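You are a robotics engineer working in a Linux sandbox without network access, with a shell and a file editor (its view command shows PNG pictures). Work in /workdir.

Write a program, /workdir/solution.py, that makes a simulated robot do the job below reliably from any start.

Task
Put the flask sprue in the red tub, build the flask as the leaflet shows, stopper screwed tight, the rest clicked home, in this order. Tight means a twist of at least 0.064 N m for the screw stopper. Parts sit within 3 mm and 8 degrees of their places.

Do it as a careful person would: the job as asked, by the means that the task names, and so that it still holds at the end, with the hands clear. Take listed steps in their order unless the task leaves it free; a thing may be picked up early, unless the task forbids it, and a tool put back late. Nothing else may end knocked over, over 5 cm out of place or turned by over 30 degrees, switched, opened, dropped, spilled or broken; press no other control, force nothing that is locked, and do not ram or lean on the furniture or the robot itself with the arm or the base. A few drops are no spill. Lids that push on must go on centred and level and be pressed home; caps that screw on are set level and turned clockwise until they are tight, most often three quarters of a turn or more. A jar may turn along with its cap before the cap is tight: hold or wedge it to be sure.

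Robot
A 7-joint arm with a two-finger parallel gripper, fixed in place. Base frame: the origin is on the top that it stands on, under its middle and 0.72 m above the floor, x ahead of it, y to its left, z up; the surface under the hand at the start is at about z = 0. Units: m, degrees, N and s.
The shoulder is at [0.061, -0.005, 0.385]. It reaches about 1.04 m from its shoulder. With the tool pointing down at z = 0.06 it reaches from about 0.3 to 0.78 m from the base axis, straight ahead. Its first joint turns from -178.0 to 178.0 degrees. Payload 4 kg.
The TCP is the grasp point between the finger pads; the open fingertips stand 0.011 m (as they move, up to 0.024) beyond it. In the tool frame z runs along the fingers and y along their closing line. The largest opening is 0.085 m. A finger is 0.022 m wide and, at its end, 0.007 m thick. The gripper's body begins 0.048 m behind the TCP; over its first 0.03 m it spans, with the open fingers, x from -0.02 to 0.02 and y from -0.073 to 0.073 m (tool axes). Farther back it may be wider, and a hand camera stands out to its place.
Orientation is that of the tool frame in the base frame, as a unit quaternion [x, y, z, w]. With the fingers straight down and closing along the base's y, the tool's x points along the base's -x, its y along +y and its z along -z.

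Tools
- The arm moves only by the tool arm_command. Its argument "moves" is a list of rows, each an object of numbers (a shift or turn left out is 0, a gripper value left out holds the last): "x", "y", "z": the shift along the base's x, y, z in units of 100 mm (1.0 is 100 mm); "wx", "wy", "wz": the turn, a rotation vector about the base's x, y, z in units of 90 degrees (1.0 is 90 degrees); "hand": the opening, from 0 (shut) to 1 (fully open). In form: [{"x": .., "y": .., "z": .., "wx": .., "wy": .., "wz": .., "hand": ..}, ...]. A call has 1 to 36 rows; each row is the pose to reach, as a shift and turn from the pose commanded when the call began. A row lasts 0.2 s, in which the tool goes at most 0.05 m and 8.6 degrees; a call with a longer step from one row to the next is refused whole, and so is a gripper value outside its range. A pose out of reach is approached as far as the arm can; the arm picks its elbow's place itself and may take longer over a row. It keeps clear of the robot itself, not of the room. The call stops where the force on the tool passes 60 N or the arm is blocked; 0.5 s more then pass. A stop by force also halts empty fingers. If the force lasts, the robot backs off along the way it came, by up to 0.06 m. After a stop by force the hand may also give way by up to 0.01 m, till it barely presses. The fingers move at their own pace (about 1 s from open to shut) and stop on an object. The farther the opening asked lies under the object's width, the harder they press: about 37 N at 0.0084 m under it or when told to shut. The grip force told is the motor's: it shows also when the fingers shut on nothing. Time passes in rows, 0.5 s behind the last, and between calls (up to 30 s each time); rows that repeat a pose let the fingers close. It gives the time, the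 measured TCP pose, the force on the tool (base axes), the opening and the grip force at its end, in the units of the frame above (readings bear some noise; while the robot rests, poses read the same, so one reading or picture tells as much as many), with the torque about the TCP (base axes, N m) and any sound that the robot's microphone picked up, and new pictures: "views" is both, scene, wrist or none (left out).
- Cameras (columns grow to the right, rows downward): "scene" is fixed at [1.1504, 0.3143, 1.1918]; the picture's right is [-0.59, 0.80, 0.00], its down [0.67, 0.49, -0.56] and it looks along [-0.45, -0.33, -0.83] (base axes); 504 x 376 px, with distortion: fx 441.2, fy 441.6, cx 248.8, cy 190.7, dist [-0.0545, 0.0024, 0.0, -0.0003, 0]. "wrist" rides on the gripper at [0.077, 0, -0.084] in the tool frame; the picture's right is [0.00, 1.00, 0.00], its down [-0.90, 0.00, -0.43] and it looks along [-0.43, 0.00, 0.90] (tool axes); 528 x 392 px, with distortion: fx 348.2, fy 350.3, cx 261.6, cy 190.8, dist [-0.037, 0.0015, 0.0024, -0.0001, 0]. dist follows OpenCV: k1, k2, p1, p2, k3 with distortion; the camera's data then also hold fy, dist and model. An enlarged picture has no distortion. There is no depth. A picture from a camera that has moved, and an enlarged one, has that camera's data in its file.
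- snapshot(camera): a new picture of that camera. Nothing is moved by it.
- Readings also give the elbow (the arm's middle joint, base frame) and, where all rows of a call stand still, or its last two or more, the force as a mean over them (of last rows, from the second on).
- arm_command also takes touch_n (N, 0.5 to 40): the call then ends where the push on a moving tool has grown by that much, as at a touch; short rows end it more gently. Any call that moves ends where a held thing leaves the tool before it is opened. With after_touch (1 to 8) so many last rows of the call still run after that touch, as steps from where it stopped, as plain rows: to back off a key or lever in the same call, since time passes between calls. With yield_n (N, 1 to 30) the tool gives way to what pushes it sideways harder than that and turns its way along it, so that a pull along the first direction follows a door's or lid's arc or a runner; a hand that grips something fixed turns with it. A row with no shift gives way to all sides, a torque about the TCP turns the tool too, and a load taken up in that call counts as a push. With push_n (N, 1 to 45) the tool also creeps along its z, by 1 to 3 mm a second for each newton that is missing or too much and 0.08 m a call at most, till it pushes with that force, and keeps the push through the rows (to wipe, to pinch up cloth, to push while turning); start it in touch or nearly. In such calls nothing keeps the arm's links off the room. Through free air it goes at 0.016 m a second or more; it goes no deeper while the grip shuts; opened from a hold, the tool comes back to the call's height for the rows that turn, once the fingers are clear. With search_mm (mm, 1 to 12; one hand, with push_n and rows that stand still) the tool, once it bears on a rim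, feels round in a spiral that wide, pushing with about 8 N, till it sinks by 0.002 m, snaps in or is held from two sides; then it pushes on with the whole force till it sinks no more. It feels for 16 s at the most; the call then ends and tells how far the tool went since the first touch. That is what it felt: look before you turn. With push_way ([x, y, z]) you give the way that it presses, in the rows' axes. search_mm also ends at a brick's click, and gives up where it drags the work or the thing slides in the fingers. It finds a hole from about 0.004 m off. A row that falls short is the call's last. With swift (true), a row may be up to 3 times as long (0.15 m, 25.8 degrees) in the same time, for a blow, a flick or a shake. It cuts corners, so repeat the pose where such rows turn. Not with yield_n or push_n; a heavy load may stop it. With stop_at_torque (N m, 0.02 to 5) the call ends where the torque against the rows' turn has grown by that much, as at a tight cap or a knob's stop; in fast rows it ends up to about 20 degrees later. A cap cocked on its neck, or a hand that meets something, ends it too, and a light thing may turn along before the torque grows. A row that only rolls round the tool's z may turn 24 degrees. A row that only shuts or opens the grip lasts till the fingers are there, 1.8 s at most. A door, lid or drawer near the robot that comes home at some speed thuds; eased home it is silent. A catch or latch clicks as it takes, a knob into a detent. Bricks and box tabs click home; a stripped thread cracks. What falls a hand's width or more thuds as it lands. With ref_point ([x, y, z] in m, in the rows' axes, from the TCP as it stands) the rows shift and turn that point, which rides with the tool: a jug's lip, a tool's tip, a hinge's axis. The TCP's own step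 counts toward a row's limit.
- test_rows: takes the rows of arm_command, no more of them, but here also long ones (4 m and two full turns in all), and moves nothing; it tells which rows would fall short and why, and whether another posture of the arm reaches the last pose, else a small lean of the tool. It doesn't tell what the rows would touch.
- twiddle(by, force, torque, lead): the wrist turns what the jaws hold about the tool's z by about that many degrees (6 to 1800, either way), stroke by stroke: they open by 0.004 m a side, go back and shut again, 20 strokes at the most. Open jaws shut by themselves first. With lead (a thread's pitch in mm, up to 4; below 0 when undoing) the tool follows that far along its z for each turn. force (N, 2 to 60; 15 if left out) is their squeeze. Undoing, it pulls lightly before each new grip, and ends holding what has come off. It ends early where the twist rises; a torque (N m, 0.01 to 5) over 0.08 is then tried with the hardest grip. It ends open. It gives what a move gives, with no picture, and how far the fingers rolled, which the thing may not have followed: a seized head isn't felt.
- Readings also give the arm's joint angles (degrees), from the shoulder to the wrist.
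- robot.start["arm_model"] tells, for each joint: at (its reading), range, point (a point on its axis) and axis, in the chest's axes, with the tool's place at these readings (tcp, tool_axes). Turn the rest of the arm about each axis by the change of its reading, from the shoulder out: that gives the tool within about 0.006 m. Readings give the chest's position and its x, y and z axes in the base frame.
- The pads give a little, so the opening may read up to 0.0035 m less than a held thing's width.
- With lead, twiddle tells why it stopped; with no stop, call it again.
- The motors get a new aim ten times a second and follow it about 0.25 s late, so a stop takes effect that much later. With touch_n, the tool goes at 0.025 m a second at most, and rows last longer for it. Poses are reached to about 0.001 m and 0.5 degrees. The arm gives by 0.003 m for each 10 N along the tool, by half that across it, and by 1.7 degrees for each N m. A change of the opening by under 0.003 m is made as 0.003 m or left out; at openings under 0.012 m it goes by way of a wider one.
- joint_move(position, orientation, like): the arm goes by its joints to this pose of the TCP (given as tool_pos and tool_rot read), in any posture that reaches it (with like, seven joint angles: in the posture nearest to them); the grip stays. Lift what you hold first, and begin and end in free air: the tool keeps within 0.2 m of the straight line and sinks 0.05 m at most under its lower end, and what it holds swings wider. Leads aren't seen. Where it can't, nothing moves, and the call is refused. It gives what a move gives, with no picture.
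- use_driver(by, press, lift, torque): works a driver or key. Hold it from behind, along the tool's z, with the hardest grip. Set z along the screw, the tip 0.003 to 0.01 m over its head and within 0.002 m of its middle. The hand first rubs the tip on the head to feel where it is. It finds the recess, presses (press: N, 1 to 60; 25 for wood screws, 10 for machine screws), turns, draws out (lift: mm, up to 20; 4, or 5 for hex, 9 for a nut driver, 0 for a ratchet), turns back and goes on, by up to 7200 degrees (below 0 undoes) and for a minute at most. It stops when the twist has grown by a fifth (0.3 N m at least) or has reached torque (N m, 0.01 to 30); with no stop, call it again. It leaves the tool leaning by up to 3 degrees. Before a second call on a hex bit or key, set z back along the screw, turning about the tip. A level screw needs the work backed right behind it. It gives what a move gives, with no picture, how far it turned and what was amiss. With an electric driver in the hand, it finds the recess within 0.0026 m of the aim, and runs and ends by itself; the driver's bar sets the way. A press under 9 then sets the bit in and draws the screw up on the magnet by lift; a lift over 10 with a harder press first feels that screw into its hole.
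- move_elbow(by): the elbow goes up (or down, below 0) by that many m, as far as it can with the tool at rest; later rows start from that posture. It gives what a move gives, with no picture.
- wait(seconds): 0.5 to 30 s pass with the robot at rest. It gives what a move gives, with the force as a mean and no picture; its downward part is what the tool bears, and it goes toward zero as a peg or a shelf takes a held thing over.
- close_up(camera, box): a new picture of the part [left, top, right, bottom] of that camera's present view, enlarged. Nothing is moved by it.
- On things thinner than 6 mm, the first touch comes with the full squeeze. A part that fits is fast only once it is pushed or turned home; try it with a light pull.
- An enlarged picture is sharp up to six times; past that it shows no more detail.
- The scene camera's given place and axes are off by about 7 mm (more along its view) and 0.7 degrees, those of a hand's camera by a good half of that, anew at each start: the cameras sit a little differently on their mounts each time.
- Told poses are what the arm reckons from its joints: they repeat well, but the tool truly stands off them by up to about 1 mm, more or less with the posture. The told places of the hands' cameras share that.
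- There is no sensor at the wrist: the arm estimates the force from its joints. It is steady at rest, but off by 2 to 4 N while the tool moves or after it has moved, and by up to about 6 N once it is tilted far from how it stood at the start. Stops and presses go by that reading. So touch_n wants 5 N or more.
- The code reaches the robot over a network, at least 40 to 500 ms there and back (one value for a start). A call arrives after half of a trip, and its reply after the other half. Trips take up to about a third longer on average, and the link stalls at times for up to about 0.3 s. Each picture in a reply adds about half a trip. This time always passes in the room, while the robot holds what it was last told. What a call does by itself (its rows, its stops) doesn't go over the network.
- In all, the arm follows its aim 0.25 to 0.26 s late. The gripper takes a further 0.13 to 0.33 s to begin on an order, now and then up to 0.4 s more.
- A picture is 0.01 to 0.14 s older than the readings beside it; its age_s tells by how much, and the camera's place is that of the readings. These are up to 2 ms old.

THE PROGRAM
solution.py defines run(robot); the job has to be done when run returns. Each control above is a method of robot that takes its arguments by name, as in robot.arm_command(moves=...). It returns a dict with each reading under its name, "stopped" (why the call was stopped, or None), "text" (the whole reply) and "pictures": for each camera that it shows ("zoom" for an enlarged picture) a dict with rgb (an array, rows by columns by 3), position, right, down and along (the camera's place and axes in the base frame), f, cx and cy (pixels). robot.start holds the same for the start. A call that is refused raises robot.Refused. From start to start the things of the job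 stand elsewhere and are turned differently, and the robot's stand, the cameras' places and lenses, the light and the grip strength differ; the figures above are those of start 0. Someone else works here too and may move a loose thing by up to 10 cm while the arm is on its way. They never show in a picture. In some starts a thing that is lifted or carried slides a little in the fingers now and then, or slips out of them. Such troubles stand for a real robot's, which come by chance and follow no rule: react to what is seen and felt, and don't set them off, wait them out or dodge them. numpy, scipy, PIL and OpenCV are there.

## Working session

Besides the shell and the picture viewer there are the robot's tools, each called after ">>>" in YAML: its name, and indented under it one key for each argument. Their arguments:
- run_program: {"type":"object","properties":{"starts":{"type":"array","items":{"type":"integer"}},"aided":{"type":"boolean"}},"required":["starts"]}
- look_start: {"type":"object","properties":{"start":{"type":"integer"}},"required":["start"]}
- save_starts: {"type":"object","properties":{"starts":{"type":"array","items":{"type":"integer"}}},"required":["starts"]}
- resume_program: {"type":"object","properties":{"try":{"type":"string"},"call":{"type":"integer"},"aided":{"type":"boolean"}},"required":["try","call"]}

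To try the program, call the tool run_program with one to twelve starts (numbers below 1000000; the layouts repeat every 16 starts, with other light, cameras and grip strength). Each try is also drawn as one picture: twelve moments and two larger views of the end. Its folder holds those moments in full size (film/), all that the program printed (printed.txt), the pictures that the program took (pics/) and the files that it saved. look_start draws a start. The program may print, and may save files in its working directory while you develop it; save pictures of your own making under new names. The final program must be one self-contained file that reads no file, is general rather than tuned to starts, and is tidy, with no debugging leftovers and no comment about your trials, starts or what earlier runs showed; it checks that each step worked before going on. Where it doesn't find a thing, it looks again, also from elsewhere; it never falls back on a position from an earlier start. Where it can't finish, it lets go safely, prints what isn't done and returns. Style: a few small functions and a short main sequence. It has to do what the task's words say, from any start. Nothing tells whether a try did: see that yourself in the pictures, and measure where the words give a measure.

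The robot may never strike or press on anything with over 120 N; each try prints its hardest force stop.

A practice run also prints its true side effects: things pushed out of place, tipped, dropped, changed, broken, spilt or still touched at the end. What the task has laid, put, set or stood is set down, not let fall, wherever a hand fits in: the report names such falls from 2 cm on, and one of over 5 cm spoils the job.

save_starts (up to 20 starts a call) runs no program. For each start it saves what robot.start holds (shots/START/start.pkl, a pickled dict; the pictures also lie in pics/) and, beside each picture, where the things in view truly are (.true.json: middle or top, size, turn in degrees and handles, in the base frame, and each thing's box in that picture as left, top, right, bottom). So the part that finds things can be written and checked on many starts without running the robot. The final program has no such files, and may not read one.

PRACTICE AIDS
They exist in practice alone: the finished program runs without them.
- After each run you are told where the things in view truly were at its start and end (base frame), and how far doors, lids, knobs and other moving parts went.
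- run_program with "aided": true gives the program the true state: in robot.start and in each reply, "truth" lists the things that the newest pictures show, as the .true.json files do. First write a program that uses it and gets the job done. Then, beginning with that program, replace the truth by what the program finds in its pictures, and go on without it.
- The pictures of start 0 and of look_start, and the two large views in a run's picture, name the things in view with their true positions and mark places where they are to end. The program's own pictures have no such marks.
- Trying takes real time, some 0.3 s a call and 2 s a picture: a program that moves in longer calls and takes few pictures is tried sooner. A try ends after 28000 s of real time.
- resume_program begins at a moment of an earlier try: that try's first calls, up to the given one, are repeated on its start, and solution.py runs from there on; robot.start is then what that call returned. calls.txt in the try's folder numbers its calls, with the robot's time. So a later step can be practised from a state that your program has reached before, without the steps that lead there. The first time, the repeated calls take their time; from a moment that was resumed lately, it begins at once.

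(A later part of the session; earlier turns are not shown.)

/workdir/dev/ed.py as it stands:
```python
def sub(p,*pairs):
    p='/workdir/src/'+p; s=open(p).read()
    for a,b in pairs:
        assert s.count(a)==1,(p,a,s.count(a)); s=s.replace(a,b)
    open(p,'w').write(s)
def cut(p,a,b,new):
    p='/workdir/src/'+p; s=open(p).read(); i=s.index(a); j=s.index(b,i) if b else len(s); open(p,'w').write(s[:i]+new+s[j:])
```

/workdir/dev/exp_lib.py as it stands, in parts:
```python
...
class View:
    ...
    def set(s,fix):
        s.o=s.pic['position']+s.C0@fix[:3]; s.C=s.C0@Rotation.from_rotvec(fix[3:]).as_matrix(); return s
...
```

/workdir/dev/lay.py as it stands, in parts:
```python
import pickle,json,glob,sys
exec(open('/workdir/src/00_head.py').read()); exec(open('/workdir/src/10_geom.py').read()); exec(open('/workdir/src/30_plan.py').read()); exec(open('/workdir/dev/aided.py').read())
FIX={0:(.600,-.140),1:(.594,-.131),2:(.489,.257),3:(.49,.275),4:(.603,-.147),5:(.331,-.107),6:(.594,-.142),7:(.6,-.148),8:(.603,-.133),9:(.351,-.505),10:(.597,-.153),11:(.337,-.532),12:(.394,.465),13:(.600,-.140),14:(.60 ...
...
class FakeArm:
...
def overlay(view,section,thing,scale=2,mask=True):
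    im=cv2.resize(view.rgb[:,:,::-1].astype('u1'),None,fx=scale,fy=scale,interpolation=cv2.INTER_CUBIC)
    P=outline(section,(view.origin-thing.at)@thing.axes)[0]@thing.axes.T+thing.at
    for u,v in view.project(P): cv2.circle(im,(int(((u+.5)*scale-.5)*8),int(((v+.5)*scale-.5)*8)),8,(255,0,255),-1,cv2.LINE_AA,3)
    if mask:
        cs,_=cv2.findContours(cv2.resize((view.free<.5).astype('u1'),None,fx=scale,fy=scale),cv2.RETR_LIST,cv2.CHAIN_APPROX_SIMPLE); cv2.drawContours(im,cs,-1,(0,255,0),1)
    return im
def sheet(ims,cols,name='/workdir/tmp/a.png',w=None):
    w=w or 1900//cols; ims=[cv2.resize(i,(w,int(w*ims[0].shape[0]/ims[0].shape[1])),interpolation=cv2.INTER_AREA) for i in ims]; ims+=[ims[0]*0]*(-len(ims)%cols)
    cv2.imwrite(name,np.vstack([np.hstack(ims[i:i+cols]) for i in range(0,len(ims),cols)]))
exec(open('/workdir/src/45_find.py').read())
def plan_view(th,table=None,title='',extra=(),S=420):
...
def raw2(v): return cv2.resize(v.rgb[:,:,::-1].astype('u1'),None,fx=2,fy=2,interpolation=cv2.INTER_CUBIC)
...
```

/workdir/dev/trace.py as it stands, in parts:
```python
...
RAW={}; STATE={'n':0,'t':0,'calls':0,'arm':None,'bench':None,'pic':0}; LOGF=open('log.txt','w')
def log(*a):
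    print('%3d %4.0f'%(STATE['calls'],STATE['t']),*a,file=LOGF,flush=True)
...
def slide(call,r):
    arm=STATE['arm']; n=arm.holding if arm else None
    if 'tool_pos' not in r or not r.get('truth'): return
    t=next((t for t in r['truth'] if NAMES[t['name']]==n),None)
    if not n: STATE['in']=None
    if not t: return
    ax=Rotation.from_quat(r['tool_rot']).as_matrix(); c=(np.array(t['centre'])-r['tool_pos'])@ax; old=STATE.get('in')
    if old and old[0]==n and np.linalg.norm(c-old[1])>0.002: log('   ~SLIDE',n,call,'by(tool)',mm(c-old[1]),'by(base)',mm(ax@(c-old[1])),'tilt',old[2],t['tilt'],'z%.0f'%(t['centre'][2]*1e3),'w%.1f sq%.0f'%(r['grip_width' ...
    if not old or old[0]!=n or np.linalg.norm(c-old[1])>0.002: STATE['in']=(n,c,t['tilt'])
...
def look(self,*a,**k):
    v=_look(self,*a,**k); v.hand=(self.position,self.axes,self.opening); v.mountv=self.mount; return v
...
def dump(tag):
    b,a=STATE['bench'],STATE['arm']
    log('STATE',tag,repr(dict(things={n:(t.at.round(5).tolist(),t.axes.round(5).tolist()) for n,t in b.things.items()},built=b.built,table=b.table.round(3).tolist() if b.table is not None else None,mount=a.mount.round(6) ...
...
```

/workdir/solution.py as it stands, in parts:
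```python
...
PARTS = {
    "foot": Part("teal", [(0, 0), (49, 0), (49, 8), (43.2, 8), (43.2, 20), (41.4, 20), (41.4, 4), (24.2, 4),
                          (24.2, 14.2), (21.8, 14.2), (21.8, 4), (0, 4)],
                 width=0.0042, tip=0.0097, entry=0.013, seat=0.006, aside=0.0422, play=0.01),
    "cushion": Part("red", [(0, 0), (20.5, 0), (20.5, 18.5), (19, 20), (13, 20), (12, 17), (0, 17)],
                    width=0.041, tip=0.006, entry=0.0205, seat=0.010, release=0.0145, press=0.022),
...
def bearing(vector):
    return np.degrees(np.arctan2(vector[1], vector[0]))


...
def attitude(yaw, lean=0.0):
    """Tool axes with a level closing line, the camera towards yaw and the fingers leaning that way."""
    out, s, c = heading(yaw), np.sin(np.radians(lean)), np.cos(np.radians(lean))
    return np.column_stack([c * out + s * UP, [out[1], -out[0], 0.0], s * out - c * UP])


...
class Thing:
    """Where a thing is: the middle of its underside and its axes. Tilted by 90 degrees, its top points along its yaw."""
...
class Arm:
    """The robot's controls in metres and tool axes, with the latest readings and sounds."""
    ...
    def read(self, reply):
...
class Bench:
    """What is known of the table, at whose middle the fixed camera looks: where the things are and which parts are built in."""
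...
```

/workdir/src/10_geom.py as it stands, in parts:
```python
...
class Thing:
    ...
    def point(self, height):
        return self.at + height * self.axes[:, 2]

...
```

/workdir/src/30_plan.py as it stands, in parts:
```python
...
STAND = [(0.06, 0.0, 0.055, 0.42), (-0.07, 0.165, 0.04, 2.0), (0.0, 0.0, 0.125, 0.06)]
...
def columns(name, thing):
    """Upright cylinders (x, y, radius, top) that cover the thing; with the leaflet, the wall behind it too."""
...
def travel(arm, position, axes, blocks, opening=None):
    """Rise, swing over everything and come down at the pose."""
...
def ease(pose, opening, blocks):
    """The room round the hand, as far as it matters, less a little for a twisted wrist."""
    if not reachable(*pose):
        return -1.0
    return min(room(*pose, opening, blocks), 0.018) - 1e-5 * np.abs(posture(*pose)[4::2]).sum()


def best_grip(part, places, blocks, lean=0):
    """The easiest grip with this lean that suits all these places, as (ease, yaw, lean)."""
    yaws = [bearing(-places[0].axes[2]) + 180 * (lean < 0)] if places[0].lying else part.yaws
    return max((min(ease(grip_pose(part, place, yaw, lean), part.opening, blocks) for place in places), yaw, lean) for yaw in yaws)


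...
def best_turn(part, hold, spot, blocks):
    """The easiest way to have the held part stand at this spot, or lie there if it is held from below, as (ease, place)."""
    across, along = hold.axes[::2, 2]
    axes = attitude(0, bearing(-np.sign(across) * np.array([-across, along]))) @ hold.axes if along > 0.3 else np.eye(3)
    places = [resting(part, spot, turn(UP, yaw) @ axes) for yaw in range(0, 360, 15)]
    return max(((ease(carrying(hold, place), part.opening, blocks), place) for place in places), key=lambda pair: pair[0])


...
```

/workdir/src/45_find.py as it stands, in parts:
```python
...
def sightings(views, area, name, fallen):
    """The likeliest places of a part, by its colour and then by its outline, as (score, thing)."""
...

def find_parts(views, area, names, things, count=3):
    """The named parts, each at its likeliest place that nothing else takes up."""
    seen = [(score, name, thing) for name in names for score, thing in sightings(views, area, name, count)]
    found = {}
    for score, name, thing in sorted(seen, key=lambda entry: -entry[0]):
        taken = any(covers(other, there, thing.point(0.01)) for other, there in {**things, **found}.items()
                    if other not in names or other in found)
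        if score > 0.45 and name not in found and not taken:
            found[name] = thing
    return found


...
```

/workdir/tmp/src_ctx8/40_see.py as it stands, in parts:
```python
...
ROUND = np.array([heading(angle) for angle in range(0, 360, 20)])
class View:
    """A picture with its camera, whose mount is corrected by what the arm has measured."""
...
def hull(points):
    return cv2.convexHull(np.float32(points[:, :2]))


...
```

```bash
cd /workdir && python - <<'E'
import pickle
for f in ('runs/055_start61/parts10.pkl','runs/055_start62/parts9.pkl','runs/055_start67/parts7.pkl'):
    d=pickle.load(open(f,'rb')); print(f,len(d['views']))
    for n,t in d['raw'].items():
        if 'centre' in t: print('  ',n,t['centre'],t['tilt'],t['yaw'])
E
```

```text
runs/055_start61/parts10.pkl 18
   sprue [0.402, -0.177, 0.216] 0 165.0
   foot [0.614, 0.01, 0.01] 0 -153.0
   cushion [0.483, -0.039, 0.01] 180 -92.0
   liner [0.255, -0.341, 0.085] 0 87.0
   collar [0.755, 0.016, 0.005] 180 21.0
   strainer [0.627, 0.146, -0.703] 81 82.0
   spring [0.466, -0.18, 0.007] 90 13.0
   inner cup [0.737, -0.04, 0.015] 180 47.0
   shell [0.385, -0.173, 0.098] 0 165.0
   gasket [0.842, -0.022, 0.004] 0 62.0
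   stopper [0.686, -0.028, 0.013] 180 65.0
   button [0.523, -0.06, 0.008] 180 176.0
   cup [0.381, -0.027, 0.026] 0 141.0
   leaflet [0.588, -0.375, 0.133] 0 -178.0
runs/055_start62/parts9.pkl 18
   sprue [0.391, 0.331, 0.048] 90 -175.0
   foot [0.643, 0.409, 0.01] 0 174.0
   cushion [0.627, 0.332, 0.014] 13 -59.0
   liner [0.038, 0.446, 0.039] 90 -105.0
   collar [0.492, 0.492, 0.013] 18 63.0
   strainer [0.493, 0.339, 0.019] 180 159.0
   spring [0.506, 0.302, 0.007] 90 -15.0
   inner cup [0.318, 0.405, 0.015] 0 -47.0
   shell [0.386, 0.211, 0.04] 90 -175.0
   gasket [0.558, 0.226, 0.017] 7 -16.0
   stopper [0.365, 0.483, 0.013] 0 -34.0
   button [0.457, 0.481, 0.008] 180 -12.0
   cup [0.225, 0.425, 0.026] 0 20.0
   leaflet [0.595, -0.005, 0.133] 0 -179.0
runs/055_start67/parts7.pkl 18
   sprue [0.315, 0.23, 0.216] 0 165.0
   foot [0.62, 0.402, 0.01] 0 -12.0
   cushion [0.622, 0.229, 0.01] 180 168.0
   liner [0.269, 0.415, 0.085] 0 43.0
   collar [0.832, 0.274, 0.005] 0 -152.0
   strainer [0.486, 0.353, 0.017] 81 64.0
   inner cup [0.392, 0.444, 0.015] 0 149.0
   shell [0.298, 0.235, 0.098] 0 165.0
   gasket [0.716, 0.369, 0.004] 180 -176.0
   stopper [0.607, 0.314, 0.013] 180 -49.0
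   button [0.514, 0.356, 0.008] 0 -57.0
   cup [0.482, 0.525, -0.694] 0 131.0
   leaflet [0.453, 0.011, 0.133] 0 -178.0
   spring [0.417, 0.478, 0.007] 90 8.0
```

```bash
cd /workdir && for d in runs/04[3-9]_* runs/05[0-3]_*; do n=$(grep -c 'pick_up' $d/log.txt 2>/dev/null); echo "$(basename $d) picks=$n: $(grep -E 'SLIDE|left the|thud' $d/log.txt 2>/dev/null | sed -E 's/by\(tool\) \([^)]*\)//; s/ +/ /g; s/~SLIDE//; s/by\(base\)//' | cut -c1-75 | grep -v -E 'stopper twiddle' | head -6 | tr '\n' '|')"; done | grep -v 'picks=[0-2]:\s*$' | cut -c1-420
```

```text
043_start1 picks=19:  80 148  shell arm_command  (1.1 1.6 -0.8) tilt 87 3 z100 w50.7 sq35| 81 150  shell arm_command  (-4.1 -0.1 -1.9) tilt 3 0 z98 w66.0 sq0|488 838  collar arm_command  (1.3 4.6 0.1) tilt 0 1 z191 w20.3 sq0|614 1069  shell joint_move  (-2.0 0.4 -1.0) tilt 0 0 z324 w50.7 sq36|621 1086  shell arm_command  (-1.8 1.6 1.2) tilt 0 1 z112 w50.4 sq36|646 1146  gasket arm_command  (-1.1 1.9 -0.5) tilt 0 0 z2
043_start10 picks=18:  80 171  shell arm_command  (-6.1 -6.2 -3.5) tilt 85 0 z98 w65.9 sq0|297 598  liner arm_command  (-2.4 0.9 -0.0) tilt 0 0 z85 w52.4 sq0|373 734  collar arm_command  (1.3 4.7 -9.1) tilt 0 2 z183 w20.9 sq0|456 915  shell arm_command  (-1.5 -0.2 1.3) tilt 0 0 z112 w65.7 sq0|484 979  gasket arm_command  (-0.5 1.8 -4.4) tilt 0 0 z204 w17.2 sq0|652 1377  spring arm_command  (0.7 -0.9 -2.4) tilt 0 0 z2
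043_start2 picks=16:  82 184  shell arm_command  (-0.2 -2.6 -2.7) tilt 87 0 z98 w65.9 sq0|285 589  collar arm_command  (-0.4 1.2 -8.3) tilt 0 0 z183 w20.8 sq0|394 829  gasket arm_command  (1.9 -1.6 -3.3) tilt 1 1 z205 w17.3 sq0|
043_start5 picks=22:  79 154  shell arm_command  (1.1 -2.4 -1.8) tilt 87 0 z98 w66.1 sq0|416 724  collar arm_command  (1.2 4.2 -8.8) tilt 1 2 z183 w20.9 sq0|578 1028  shell joint_move  (-0.5 -0.4 -3.9) tilt 0 0 z321 w50.5 sq33|595 1104  shell arm_command  (0.4 0.4 1.9) tilt 0 0 z115 w50.5 sq33|601 1127  shell arm_command  (0.2 -2.0 0.4) tilt 0 1 z315 w50.5 sq32|789 1482  gasket arm_command  (-78.6 -38.0 -160.8) tilt 
043_start9 picks=1:  76 142  shell joint_move  (0.2 -1.4 -1.5) tilt 81 50 z310 w50.8 sq36| 78 148  shell joint_move  (1.9 5.9 3.3) tilt 50 33 z108 w50.4 sq36| 79 151  shell joint_move  (10.7 13.0 -1.3) tilt 33 5 z197 w50.4 sq35| 82 156  shell arm_command  (6.0 7.2 -2.6) tilt 5 0 z98 w65.6 sq0| 86 164 joi (472.8 -504.8 287.3) F [-2.4, -1.0, 0.9] w65.6 heard: thud, thu|
046_start33 picks=1:  80 142  shell arm_command  (-1.8 1.0 -1.3) tilt 88 0 z98 w66.0 sq0|371 631  sprue arm_command  (-2.0 0.3 -0.3) tilt 2 25 z611 w8.3 sq37|
046_start35 picks=16:  91 174  sprue arm_command  (0.2 0.4 -7.4) tilt 1 1 z228 w8.1 sq19|115 215  foot arm_command  (-0.4 -1.0 -4.1) tilt 5 0 z10 w14.1 sq0|292 527  collar arm_command  (-1.9 3.7 0.4) tilt 0 1 z194 w20.4 sq0|349 634  strainer arm_command  (-0.1 0.4 -5.2) tilt 0 0 z180 w52.5 sq0|393 725  shell arm_command  (-1.3 -1.5 0.6) tilt 0 1 z112 w50.7 sq32|395 729  shell arm_command  (1.2 2.1 0.3) tilt 1 0 z112 
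046_start36 picks=1:  85 183  shell arm_command  (-29.2 -12.3 -6.2) tilt 82 0 z98 w65.5 sq0|146 297  sprue arm_command  (1.3 -0.5 -3.2) tilt 1 50 z622 w8.0 sq38|182 375  sprue arm_command  (1.5 -0.8 -2.1) tilt 50 46 z420 w8.0 sq38|246 496  sprue joint_move  (1.4 -1.5 -0.5) tilt 46 42 z419 w7.7 sq38|254 510  sprue joint_move  (322.5 -170.4 -438.2) tilt 42 92 z4 w0.0 sq30|254 510 joi (554.4 -169.8 442.6) F [-0.6, -1.0,
046_start38 picks=0: 352 648  sprue arm_command  (-1.5 0.6 -1.2) tilt 0 49 z425 w8.3 sq22|
046_start39 picks=17:  87 189  shell arm_command  (-9.1 -5.4 -7.0) tilt 81 0 z98 w65.5 sq0|173 353  cushion arm_command  (-0.8 -0.6 -3.4) tilt 0 0 z20 w55.3 sq0|282 560  collar arm_command  (0.4 3.7 -11.5) tilt 0 1 z183 w21.2 sq0|345 687  strainer arm_command  (0.1 -1.6 -2.7) tilt 0 0 z180 w52.4 sq0|390 795  shell arm_command  (0.0 1.5 1.4) tilt 0 0 z112 w50.4 sq36|391 797  shell arm_command  (-0.1 -0.0 2.3) tilt 0 0
046_start40 picks=1:  73 124  shell arm_command  (0.2 1.5 -6.3) tilt 84 80 z224 w50.4 sq31| 78 142  shell arm_command  (-18.7 -11.2 -8.1) tilt 80 0 z98 w65.6 sq0|217 386  sprue arm_command  (0.0 0.1 -4.7) tilt 1 2 z232 w8.0 sq20|245 420  sprue joint_move  (1.3 0.1 -1.8) tilt 2 45 z442 w8.0 sq19|283 488  sprue joint_move  (3.7 -1.2 -5.7) tilt 45 41 z415 w7.2 sq18|306 516  sprue joint_move  (2.7 -0.7 -5.5) tilt 41 27 z
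046_start43 picks=16: 255 449  collar arm_command  (-0.6 2.6 -11.8) tilt 0 0 z183 w20.3 sq0|360 651  shell arm_command  (0.2 1.6 2.1) tilt 0 0 z112 w50.7 sq27|362 654  shell arm_command  (-1.4 -1.6 -0.1) tilt 0 0 z112 w65.5 sq0|390 702  gasket arm_command  (-1.8 -2.2 -5.2) tilt 1 1 z205 w17.2 sq0|426 769  stopper arm_command  (0.9 -0.1 3.1) tilt 0 0 z219 w55.9 sq0|596 1178  spring arm_command  (-0.1 0.2 -4.2) tilt 0 
046_start46 picks=16:  83 168  shell arm_command  (-0.7 -2.0 -4.4) tilt 84 0 z98 w65.9 sq0|189 365  cushion arm_command  (0.4 -0.2 -3.3) tilt 0 0 z20 w55.4 sq0|277 532  collar arm_command  (-2.3 4.4 -11.2) tilt 0 1 z183 w20.3 sq0|313 602  strainer arm_command  (-0.7 -0.3 -5.7) tilt 0 0 z180 w52.3 sq0|357 715  shell arm_command  (0.2 -2.1 1.3) tilt 0 0 z112 w51.1 sq26|359 718  shell arm_command  (0.6 2.4 -0.2) tilt 0 
046_start47 picks=17:  79 152  shell arm_command  (-3.4 3.6 -13.6) tilt 81 72 z247 w50.7 sq37| 84 162  shell arm_command  (20.5 7.3 -4.9) tilt 72 7 z105 w65.5 sq0|278 524  collar arm_command  (0.8 4.6 -11.3) tilt 0 2 z183 w19.9 sq0|339 639  strainer arm_command  (0.2 -1.1 -5.7) tilt 0 0 z180 w52.3 sq0|601 1209  spring arm_command  (0.9 0.2 -3.7) tilt 0 0 z220 w26.9 sq0|633 1268  button arm_command  (0.5 -2.1 2.3) til
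049_start1013 picks=3:  76 140  shell arm_command  (12.6 -99.1 -221.2) tilt 88 91 z47 w42.5 sq0| 76 140 arm (443.1 -184.4 286.5) F [1.2, -0.4, 0.4] w42.5 heard: thud, thud| 76 140 !! TROUBLE in put_down : the arm was stopped on its way: stopped in|137 245  shell joint_move  (2.8 -3.3 -2.7) tilt 84 28 z170 w50.4 sq25|139 250  shell joint_move  (102.7 89.8 -120.5) tilt 28 102 z89 w42.5 sq0|139 250 joi (553.5 -173.7 314
049_start1017 picks=3:  84 167  shell joint_move  (2.1 47.3 41.6) tilt 86 100 z305 w50.4 sq37| 85 170  shell joint_move  (-3.0 5.7 8.5) tilt 100 84 z246 w49.9 sq35| 86 173  shell joint_move  (13.7 -12.2 -8.7) tilt 84 37 z266 w49.9 sq35| 90 180  shell arm_command  (37.5 -80.9 -38.4) tilt 37 102 z65 w65.3 sq0|111 218  shell joint_move  (-0.2 3.6 4.0) tilt 85 85 z218 w50.7 sq37|112 221  shell joint_move  (-1.5 38.1 51.2
049_start33 picks=1:  87 146  shell arm_command  (-6.9 -1.3 -4.1) tilt 84 0 z98 w66.0 sq0|
049_start41 picks=5:  78 141  shell joint_move  (3.8 45.1 38.3) tilt 87 99 z302 w50.4 sq36| 79 144  shell joint_move  (-4.1 5.8 10.3) tilt 99 84 z246 w50.0 sq35| 80 146  shell joint_move  (151.6 154.5 -180.3) tilt 84 93 z68 w42.4 sq0| 80 146 joi (119.1 -499.2 322.0) F [-1.1, 0.2, 0.9] w42.4 heard: thud, thud| 80 146 !! TROUBLE in put_down : the arm was stopped on its way: the held t|149 267  shell arm_command  (1.4 3
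049_start44 picks=1:  86 174  shell arm_command  (4.7 -7.1 -5.3) tilt 83 0 z98 w66.0 sq0|
053_start1013 picks=20: 100 240  shell joint_move  (3.9 -3.7 -5.7) tilt 86 47 z179 w50.4 sq26|105 252  shell arm_command  (-2.2 -6.4 -7.5) tilt 47 0 z98 w65.5 sq0|281 592  cushion arm_command  (0.1 0.1 -3.6) tilt 0 0 z20 w55.7 sq0|337 700  liner arm_command  (-2.1 -0.5 -0.4) tilt 0 0 z107 w52.3 sq0|360 748  collar joint_move  (-9.0 6.3 -75.3) tilt 1 0 z5 w4.1 sq0|360 748 joi (178.4 -280.1 103.0) F [-1.0, -1.1, -1.9] 
053_start44 picks=17:  87 152  shell arm_command  (-4.4 2.6 -5.9) tilt 83 0 z98 w66.0 sq0|180 340  cushion arm_command  (0.4 0.2 -3.3) tilt 0 0 z20 w55.6 sq0|286 557  collar arm_command  (-3.9 2.0 -12.0) tilt 0 2 z183 w20.8 sq0|343 670  strainer arm_command  (-0.5 0.2 -5.4) tilt 0 0 z180 w52.4 sq0|416 835  gasket arm_command  (-0.1 -0.5 -3.6) tilt 0 13 z208 w17.2 sq0|587 1273  spring arm_command  (-0.1 0.5 -4.4) tilt
053_start48 picks=17:  85 204  shell arm_command  (-5.8 -4.2 -4.4) tilt 85 0 z98 w66.0 sq0|202 446  cushion arm_command  (0.3 0.9 -3.2) tilt 0 0 z20 w55.5 sq0|234 518  liner arm_command  (-2.4 0.5 -0.0) tilt 0 0 z85 w52.0 sq0|308 663  collar arm_command  (1.4 6.3 -12.9) tilt 0 1 z183 w20.5 sq0|369 786  strainer arm_command  (-1.3 -0.5 -4.9) tilt 0 0 z180 w52.0 sq0|443 956  gasket arm_command  (0.1 -0.1 -4.5) tilt 0 1
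053_start50 picks=1:  82 146  shell arm_command  (-3.3 2.7 -5.4) tilt 83 0 z98 w65.5 sq0|
053_start52 picks=18:  80 143  shell arm_command  (-0.7 -0.1 -2.3) tilt 86 85 z234 w50.8 sq36| 83 160  shell arm_command  (2.1 1.3 1.5) tilt 85 4 z102 w50.8 sq35| 84 162  shell arm_command  (-4.2 -1.8 -4.0) tilt 4 0 z98 w66.0 sq0|343 726  collar arm_command  (0.7 4.8 -0.8) tilt 0 2 z193 w20.8 sq0|379 806  strainer arm_command  (-0.9 0.1 -4.8) tilt 0 0 z180 w52.0 sq0|423 924  shell arm_command  (-0.8 0.9 1.7) tilt 0 0
053_start53 picks=18:  99 220  shell arm_command  (0.5 -3.0 -2.0) tilt 87 0 z98 w66.0 sq0|213 475  cushion arm_command  (-0.4 -0.0 -3.7) tilt 0 0 z20 w55.7 sq0|389 869  collar arm_command  (3.2 4.3 -10.8) tilt 0 1 z183 w20.4 sq0|427 954  strainer arm_command  (-0.9 0.2 -5.2) tilt 0 0 z180 w52.1 sq0|501 1132  gasket arm_command  (-0.9 0.7 -4.2) tilt 0 11 z207 w17.3 sq0|561 1270  stopper arm_command  (1.3 -1.5 0.9) til
053_start56 picks=18:  81 136  shell joint_move  (-0.2 -2.6 -1.6) tilt 87 92 z239 w50.8 sq39| 84 148  shell arm_command  (3.0 0.1 -0.2) tilt 92 3 z100 w50.8 sq39| 85 149  shell arm_command  (-4.2 -2.2 -2.0) tilt 3 0 z98 w66.0 sq0|203 385  cushion arm_command  (0.0 -1.2 -2.0) tilt 0 0 z20 w55.7 sq0|288 552  collar arm_command  (0.8 5.4 -10.8) tilt 0 2 z183 w20.5 sq0|347 665  strainer arm_command  (-1.6 0.0 -4.3) tilt 
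053_start58 picks=18:  88 217  shell arm_command  (1.3 4.2 -6.5) tilt 83 0 z98 w65.5 sq0|208 492  cushion arm_command  (0.6 0.2 -3.8) tilt 0 0 z20 w55.3 sq0|352 803  collar arm_command  (1.3 4.9 0.3) tilt 0 1 z195 w20.5 sq0|390 892  strainer arm_command  (-0.3 0.8 -4.6) tilt 0 0 z180 w51.5 sq0|464 1086  gasket arm_command  (-1.4 0.2 -6.8) tilt 2 0 z204 w17.5 sq0|670 1628  spring arm_command  (-0.6 0.0 -4.9) tilt 0 0 
```

```bash
cd /workdir && python - <<'E'
exec(open('dev/ed.py').read())
sub('30_plan.py',
("attitude(0, bearing(-np.sign(across) * np.array([-across, along]))) @ hold.axes","attitude(0, np.degrees(np.arctan(along / across))) @ hold.axes"),
("def best_grip(",'''def vantage(spot, distance, blocks):
    """The easiest and most upright pose from which the open fingers point at the spot from this far."""
    attitudes = [attitude(yaw, lean) for lean in (0, 20, -20, 40, -40, 60) for yaw in range(0, 360, 30)]
    return max(((spot - distance * axes[:, 2], axes) for axes in attitudes), key=lambda pose: ease(pose, 0.085, blocks) - 0.01 * pose[1][2, 2])


def best_grip('''))
sub('45_find.py',
("def find_parts(views, area, names, things, count=3):","def find_parts(views, area, names, things, fallen):"),
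("sightings(views, area, name, count)]","sightings(views, area, name, name in fallen)]"))
E
cat > tmp/close.py <<'E'
def RESUME(robot):
    arm,bench=Arm(robot),Bench(robot)
    import glob
    out=[]
    r=robot.snapshot(camera='scene')
    for k,(fx,mount,wood,raw) in SAVED.items():
        if 'shell' in RAW and np.linalg.norm(np.array(RAW['shell']['centre'])-raw['shell'])<0.005: break
    arm.mount=np.array(mount); arm.wood=np.array(wood)
    blocks=np.array(STAND+[(*c[:2],0.1 if n=='shell' else 0.04,0.25 if n=='shell' else 0.17 if n=='liner' else 0.05) for n,c in raw.items() if n!='leaflet']+columns('leaflet',Thing(*fx)))
    for n,c in raw.items():
        if n not in PARTS or n=='shell' or c[2]<0: continue
        spot=np.array(c)
        try:
            travel(arm,*vantage(spot,0.17+PARTS[n].height/2,blocks),blocks,0.085)
            vs=[arm.look(),arm.look(spot,max(2*PARTS[n].radius,PARTS[n].height)+0.05)]
            out.append((n,[(v.picture,v.hand) for v in vs],dict(RAW[n])))
        except Trouble as e: log(n,e)
    pickle.dump(dict(mount=arm.mount,wood=arm.wood,shots=out),open('close.pkl','wb'))
E
python - <<'E'
import pickle,numpy as np
S={}
for k,f in ((61,'runs/055_start61/parts10.pkl'),(62,'runs/055_start62/parts9.pkl'),(67,'runs/055_start67/parts7.pkl')):
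    d=pickle.load(open('/workdir/'+f,'rb')); at,ax=d['things']['leaflet']
    S[k]=((at.tolist(),float(np.degrees(np.arctan2(ax[1,0],ax[0,0])))),d['mount'].tolist(),d['wood'].tolist(),{n:t['centre'] for n,t in d['raw'].items() if 'centre' in t})
open('/workdir/tmp/close.py','a').write('SAVED='+repr(S)+'\n')
E
cd /workdir; ./build.sh dev/trace.py tmp/close.py; python -c "import ast;ast.parse(open('solution.py').read())"
```

```text
(no output)
```

>>> resume_program:
  try: "055_start61"
  call: 704
  aided: true

```text
start 61: the program ran to its end; ended at 1159 s after 56 calls; force stops 0; side effects: fl strainer on the floor; picture: runs/056_start61/film.png
truly, at the start (base frame, m): flask sprue middle [0.402, -0.177, 0.216], turned 165.0 degrees; red tub top [0.231, -0.195, 0.004], turned 180.0 degrees; flask foot middle [0.594, 0.056, 0.01], turned 74.0 degrees; liner cushion middle [0.466, -0.024, 0.01], turned 95.0 degrees; steel liner middle [0.905, -0.34, 0.085], turned 174.0 degrees; rubber collar middle [0.771, -0.139, 0.005], turned -66.0 degrees; tea strainer middle [0.943, -0.014, 0.019], turned 125.0 degrees; stopper spring middle [0.172, -0.03, 0.01], turned 23.0 degrees; inner cup middle [0.303, 0.047, 0.015], turned -159.0 degrees; small flask shell middle [0.385, -0.173, 0.098], turned 165.0 degrees; neck gasket middle [0.524, -0.219, 0.004], turned 52.0 degrees; screw stopper middle [0.691, -0.058, 0.013], turned -33.0 degrees; pouring button middle [0.545, -0.057, 0.008], turned -121.0 degrees; flask cup middle [0.362, -0.041, 0.026], turned -175.0 degrees
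truly, at the end (base frame, m): flask sprue middle [0.402, -0.177, 0.216], turned 165.0 degrees; red tub top [0.231, -0.195, 0.004], turned 180.0 degrees; flask foot middle [0.614, 0.01, 0.01], turned -153.0 degrees; liner cushion middle [0.483, -0.039, 0.01], turned -92.0 degrees; steel liner middle [0.255, -0.341, 0.085], turned 87.0 degrees; rubber collar middle [0.755, 0.016, 0.005], turned 21.0 degrees; inner cup middle [0.737, -0.04, 0.015], turned 47.0 degrees; small flask shell middle [0.385, -0.173, 0.098], turned 165.0 degrees; neck gasket middle [0.842, -0.022, 0.004], turned 62.0 degrees; screw stopper middle [0.686, -0.028, 0.013], turned 65.0 degrees; pouring button middle [0.523, -0.06, 0.008], turned 176.0 degrees; flask cup middle [0.381, -0.027, 0.026], turned 141.0 degrees; red tub middle [0.231, -0.195, 0.023], turned 180.0 degrees; leaflet middle [0.588, -0.375, 0.133], turned -178.0 degrees
```

>>> resume_program:
  try: "055_start62"
  call: 720
  aided: true

```text
start 62: the program ran to its end; ended at 1098 s after 67 calls; force stops 0; side effects: none; picture: runs/057_start62/film.png
truly, at the start (base frame, m): flask sprue middle [0.391, 0.331, 0.048], turned -175.0 degrees; red tub top [0.225, 0.253, 0.004], turned 176.0 degrees; flask foot middle [0.735, 0.391, 0.01], turned -123.0 degrees; liner cushion middle [0.557, 0.354, 0.01], turned 143.0 degrees; steel liner middle [0.892, 0.376, 0.085], turned 126.0 degrees; rubber collar middle [0.683, 0.159, 0.005], turned 163.0 degrees; tea strainer middle [0.704, 0.269, 0.019], turned -112.0 degrees; stopper spring middle [0.711, 0.485, 0.01], turned -89.0 degrees; inner cup middle [0.321, 0.394, 0.015], turned -62.0 degrees; small flask shell middle [0.386, 0.211,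 0.04], turned -175.0 degrees; neck gasket middle [0.422, 0.37, 0.004], turned 159.0 degrees; screw stopper middle [0.608, 0.447, 0.013], turned 52.0 degrees; pouring button middle [0.368, 0.458, 0.008], turned 91.0 degrees; flask cup middle [0.193, 0.423, 0.026], turned 81.0 degrees; red tub middle [0.225, 0.253, 0.023], turned 176.0 degrees; leaflet middle [0.595, -0.005, 0.133], turned -179.0 degrees
truly, at the end (base frame, m): flask sprue middle [0.391, 0.331, 0.048], turned -175.0 degrees; red tub top [0.225, 0.253, 0.004], turned 176.0 degrees; flask foot middle [0.562, 0.419, 0.01], turned -152.0 degrees; liner cushion middle [0.451, 0.412, 0.01], turned 20.0 degrees; steel liner middle [0.045, 0.421, 0.039], turned -96.0 degrees; rubber collar middle [0.492, 0.492, 0.013], turned 63.0 degrees; inner cup middle [0.318, 0.405, 0.015], turned -47.0 degrees; small flask shell middle [0.386, 0.211, 0.04], turned -175.0 degrees; neck gasket middle [0.558, 0.226, 0.017], turned -16.0 degrees; screw stopper middle [0.365, 0.483, 0.013], turned -34.0 degrees; pouring button middle [0.457, 0.481, 0.008], turned -12.0 degrees; flask cup middle [0.225, 0.425, 0.026], turned 21.0 degrees; red tub middle [0.225, 0.253, 0.023], turned 176.0 degrees
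```

>>> resume_program:
  try: "055_start67"
  call: 695
  aided: true

```text
start 67: the program ran to its end; ended at 1097 s after 54 calls; force stops 0; side effects: fl cup on the floor; picture: runs/058_start67/film.png
truly, at the start (base frame, m): flask sprue middle [0.315, 0.23, 0.216], turned 165.0 degrees; red tub top [0.122, 0.333, 0.004], turned -172.0 degrees; flask foot middle [0.889, 0.233, 0.01], turned -28.0 degrees; liner cushion middle [0.612, 0.166, 0.01], turned -38.0 degrees; steel liner middle [0.665, 0.277, 0.085], turned 26.0 degrees; rubber collar middle [0.761, 0.139, 0.005], turned 116.0 degrees; tea strainer middle [0.752, 0.385, 0.019], turned -53.0 degrees; inner cup middle [0.424, 0.472, 0.015], turned 139.0 degrees; small flask shell middle [0.298, 0.235, 0.098], turned 165.0 degrees; neck gasket middle [0.2, 0.507, 0.004], turned 56.0 degrees; screw stopper middle [0.091, 0.483, 0.013], turned 146.0 degrees; pouring button middle [0.41, 0.163, 0.008], turned -16.0 degrees; flask cup middle [0.269, 0.387, 0.026], turned 94.0 degrees; leaflet middle [0.453, 0.011, 0.133], turned -178.0 degrees
truly, at the end (base frame, m): flask sprue middle [0.315, 0.23, 0.216], turned 165.0 degrees; flask foot middle [0.62, 0.402, 0.01], turned -12.0 degrees; liner cushion middle [0.622, 0.229, 0.01], turned 168.0 degrees; steel liner middle [0.269, 0.415, 0.085], turned 43.0 degrees; rubber collar middle [0.832, 0.274, 0.005], turned -152.0 degrees; tea strainer middle [0.486, 0.353, 0.017], turned 64.0 degrees; stopper spring middle [0.417, 0.478, 0.007], turned 8.0 degrees; inner cup middle [0.392, 0.444, 0.015], turned 149.0 degrees; small flask shell middle [0.298, 0.235, 0.098], turned 165.0 degrees; neck gasket middle [0.716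, 0.369, 0.004], turned -176.0 degrees; screw stopper middle [0.607, 0.314, 0.013], turned -49.0 degrees; pouring button middle [0.514, 0.356, 0.008], turned -57.0 degrees; flask cup middle [0.482, 0.525, -0.694], turned 131.0 degrees; red tub middle [0.122, 0.333, 0.023], turned -172.0 degrees
```

```bash
cd /workdir; cat > dev/closeval.py <<'E'
exec(open('/workdir/dev/lay.py').read())
def shots():
    for f in sorted(glob.glob('/workdir/runs/*/close.pkl')):
        d=pickle.load(open(f,'rb'))
        for n,vs,t in d['shots']: yield f.split('/')[3][-2:],n,[View(p,FakeArm(h,d['mount'],d['wood'])) for p,h in vs],t
E
python - <<'E'
exec(open('/workdir/dev/closeval.py').read())
ims=[]
for k,n,vs,t in shots():
    if n in('foot',): continue
    im=raw2(vs[1]); cv2.putText(im,'%s %s t%s'%(k,n,t['tilt']),(10,50),0,1.6,(0,0,255),3); ims.append(im)
print(len(ims)); sheet(ims,6)
E
```

```text
28
```

View /workdir/tmp/a.png

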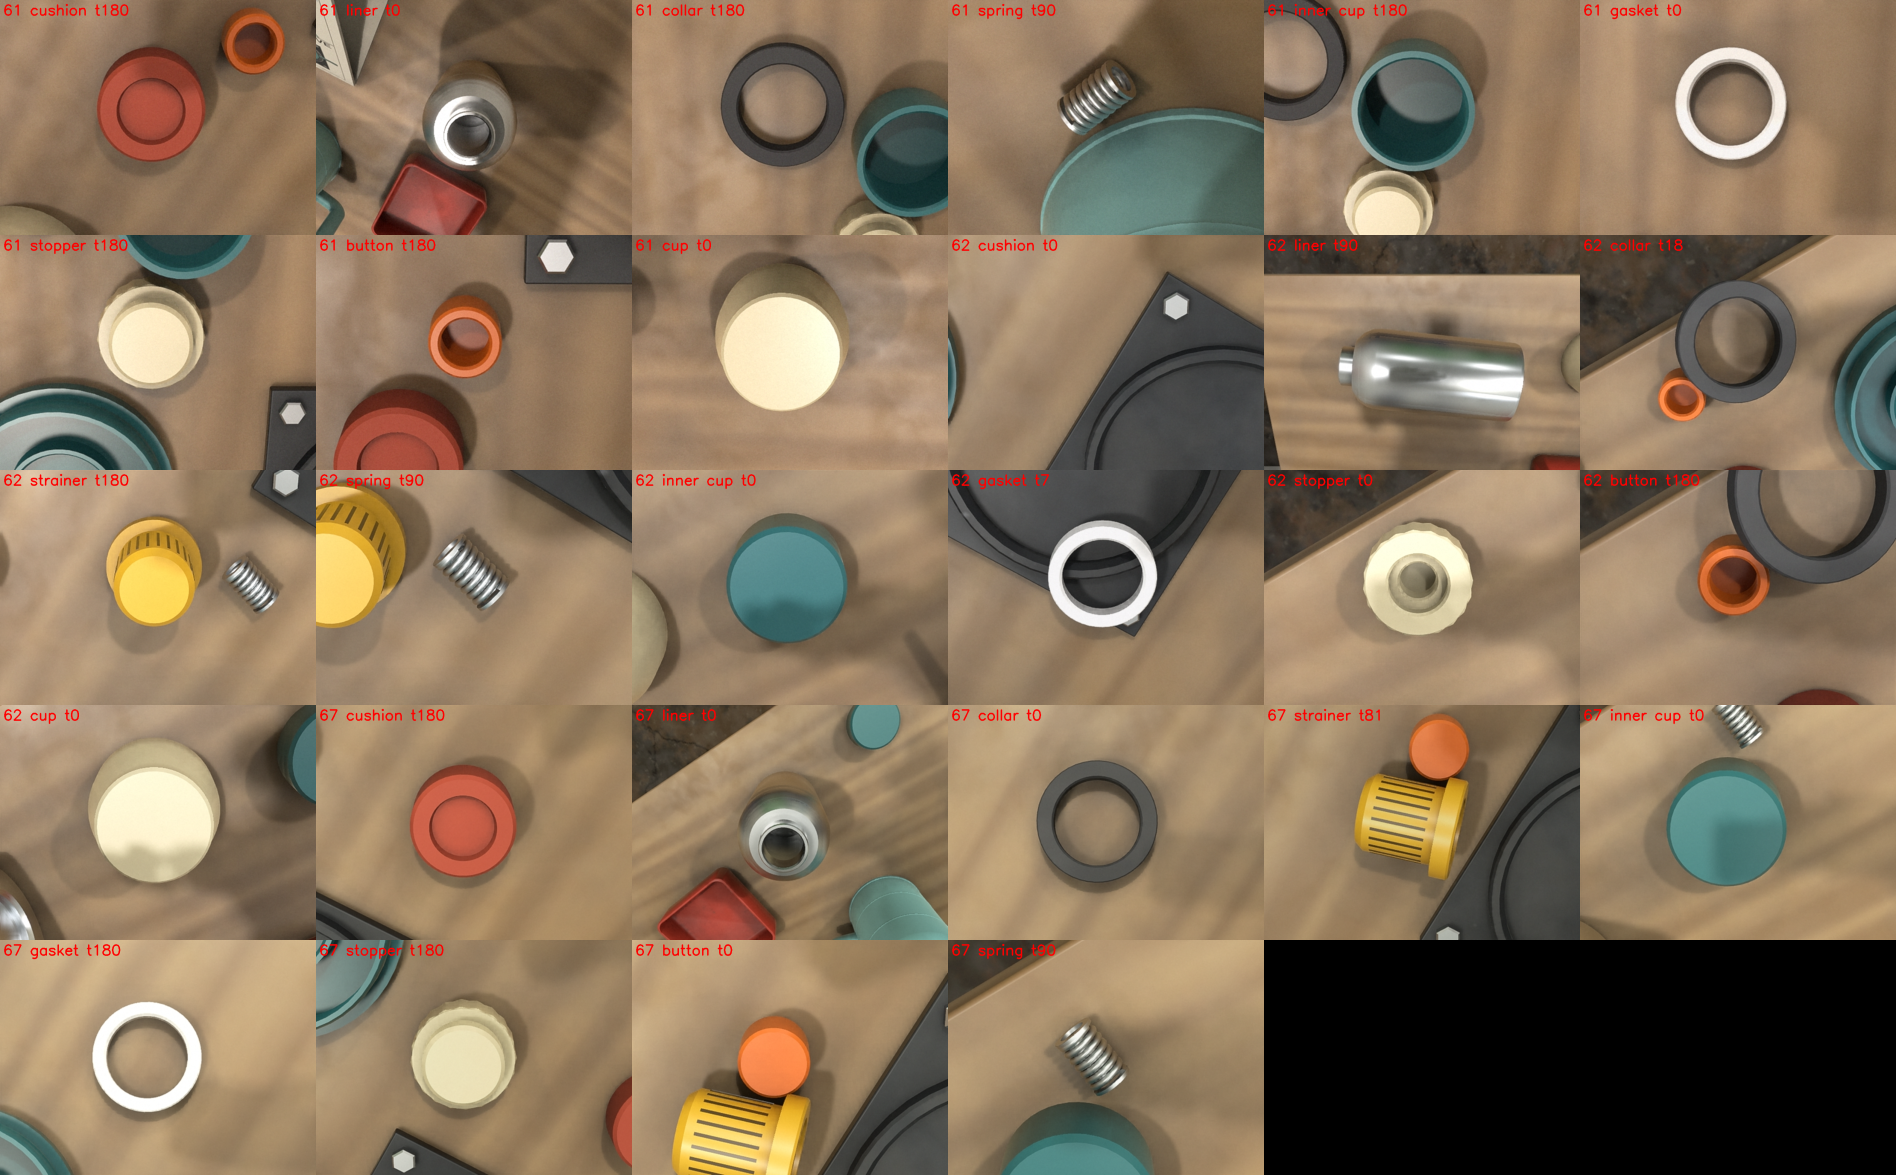

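```bash
cd /workdir && cat > tmp/ce.py <<'E'
exec(open('/workdir/dev/closeval.py').read())
import time
cv2.setNumThreads(1)
from multiprocessing import Pool
def kind(t): return 'U' if t.upright else 'L' if t.lying else 'I'
def one(a):
    k,n,vs,t=a; c=np.array(t['centre']); t0=time.time(); s=''; best=[]
    for v in vs:
        S=sightings([v],hull(c*[1,1,0]+0.01*ROUND),n,True)
        S=[(sc,th,np.linalg.norm((th.point(PARTS[n].height/2)-c)[:2])*1e3) for sc,th in S]
        S.sort(key=lambda x:-x[0]); seen=set(); s+=' |'
        for sc,th,e in S:
            if kind(th) not in seen: seen.add(kind(th)); s+=' %s%.2f/%.1f'%(kind(th),sc,e)
        best.append(S[0][1] if S else None)
    im=overlay(vs[1],PARTS[n].section,best[1]) if best[1] else raw2(vs[1])
    return '%s %-9s t%-3s%s %.0fs'%(k,n,t['tilt'],s,time.time()-t0),im,t['tilt']
if __name__=='__main__':
    R=Pool(2).map(one,sorted(shots(),key=lambda a:a[1])); print(*[r[0] for r in R],sep='\n'); sheet([r[1] for r in R if r[2]>45],5)
E
python tmp/ce.py
```

```text
61 button    t180 | I1.00/0.5 U0.96/0.4 L0.85/1.9 | U1.01/0.5 I0.98/0.2 L0.45/2.4 2s
62 button    t180 | I0.86/1.0 U0.82/1.3 L0.75/1.2 | I0.90/0.5 U0.89/0.6 L0.64/2.2 2s
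67 button    t0   | U1.40/0.4 L1.12/0.9 I1.08/2.1 | U1.76/0.7 I1.33/0.5 L0.88/3.6 1s
61 collar    t180 | I1.06/0.8 U1.06/0.8 L0.56/21.4 | I1.21/0.5 U1.20/0.5 L0.53/22.1 2s
62 collar    t18  | U0.66/1.7 I0.66/1.7 L0.57/97.0 | L0.43/26.2 U0.33/17.8 I0.33/17.8 2s
67 collar    t0   | U0.91/0.8 I0.91/0.8 L0.51/17.4 | I1.06/1.2 U1.06/1.2 L0.46/17.4 2s
61 cup       t0   | U1.40/0.8 L0.94/6.3 I0.76/7.3 | U1.58/0.5 L0.87/6.2 I0.79/9.4 3s
62 cup       t0   | U1.48/0.8 I0.93/7.6 L0.86/5.4 | U1.67/0.7 I0.93/7.9 L0.83/6.8 3s
61 cushion   t180 | I1.43/0.5 U1.43/0.5 L0.75/5.5 | I1.71/0.4 U1.70/0.4 L0.75/2.8 1s
62 cushion   t0   | I1.43/1.6 L0.94/15.2 | 1s
67 cushion   t180 | U1.49/0.3 I1.49/0.3 L0.79/3.0 | I1.90/0.8 U1.89/0.8 L0.60/3.0 2s
61 foot      t0   | U1.21/1.3 I1.03/1.8 L0.48/41.3 | U1.29/0.9 I1.01/1.3 L0.40/38.7 3s
62 foot      t0   | U1.17/0.9 I1.02/1.6 L0.45/38.8 | U1.31/1.2 I1.18/1.0 L0.46/8.5 3s
67 foot      t0   | U1.23/0.2 I1.19/1.0 L0.40/27.9 | U1.19/0.6 I1.18/0.5 L0.40/27.4 3s
61 gasket    t0   | I0.97/0.4 U0.97/0.4 | I1.42/0.3 U1.41/0.3 L0.38/14.8 2s
62 gasket    t7   | U0.81/2.8 I0.81/2.8 L0.49/139.1 | L0.50/1.0 U0.47/1.4 I0.24/11.2 2s
67 gasket    t180 | I1.12/128.6 U1.12/128.6 L0.57/109.6 | I1.38/0.3 U1.37/0.3 L0.39/15.6 2s
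61 inner cup t180 | U1.12/0.6 I1.10/1.0 L0.80/7.7 | I1.30/0.7 U1.14/0.5 L0.71/3.0 2s
62 inner cup t0   | U1.53/0.6 I1.39/1.0 L0.72/3.4 | U1.84/0.5 I1.54/0.7 L0.79/3.2 2s
67 inner cup t0   | U1.57/0.5 I1.42/0.5 L0.76/10.7 | U1.88/0.5 I1.55/0.4 L0.69/5.6 2s
61 liner     t0   | U1.02/0.6 L0.47/42.1 | U1.13/0.5 L0.39/43.1 2s
62 liner     t90  | L1.08/0.3 U0.45/40.0 | L1.12/0.7 U0.43/42.3 2s
67 liner     t0   | U0.91/0.5 L0.39/32.1 | U1.02/0.4 L0.39/44.5 2s
61 spring    t90  | L1.03/1.1 U0.70/134.8 I0.70/134.8 | L0.76/0.5 I0.48/4.2 U0.48/4.2 1s
62 spring    t90  | L1.17/2.4 U0.85/42.7 I0.85/42.7 | L1.20/2.7 U0.71/3.0 I0.70/3.0 2s
67 spring    t90  | L1.03/4.1 I0.73/3.2 U0.73/3.2 | L0.86/1.7 U0.68/2.1 I0.68/2.1 2s
61 stopper   t180 | I1.15/0.6 L0.86/6.5 U0.85/5.4 | I1.28/0.6 U0.88/6.9 L0.86/5.8 2s
62 stopper   t0   | U1.31/0.5 I0.99/3.9 L0.72/7.9 | U1.44/0.4 I0.75/3.2 L0.58/9.5 2s
67 stopper   t180 | I1.28/1.5 U0.95/3.2 L0.84/4.0 | I1.41/1.6 U1.00/3.1 L0.78/1.8 1s
62 strainer  t180 | I1.34/0.7 U1.18/5.8 L0.95/7.2 | I1.50/0.6 U1.06/5.4 L0.83/9.6 2s
67 strainer  t81  | L1.29/1.2 U0.78/1.5 I0.64/4.1 | L1.53/1.5 U0.73/0.4 I0.56/4.0 1s
```

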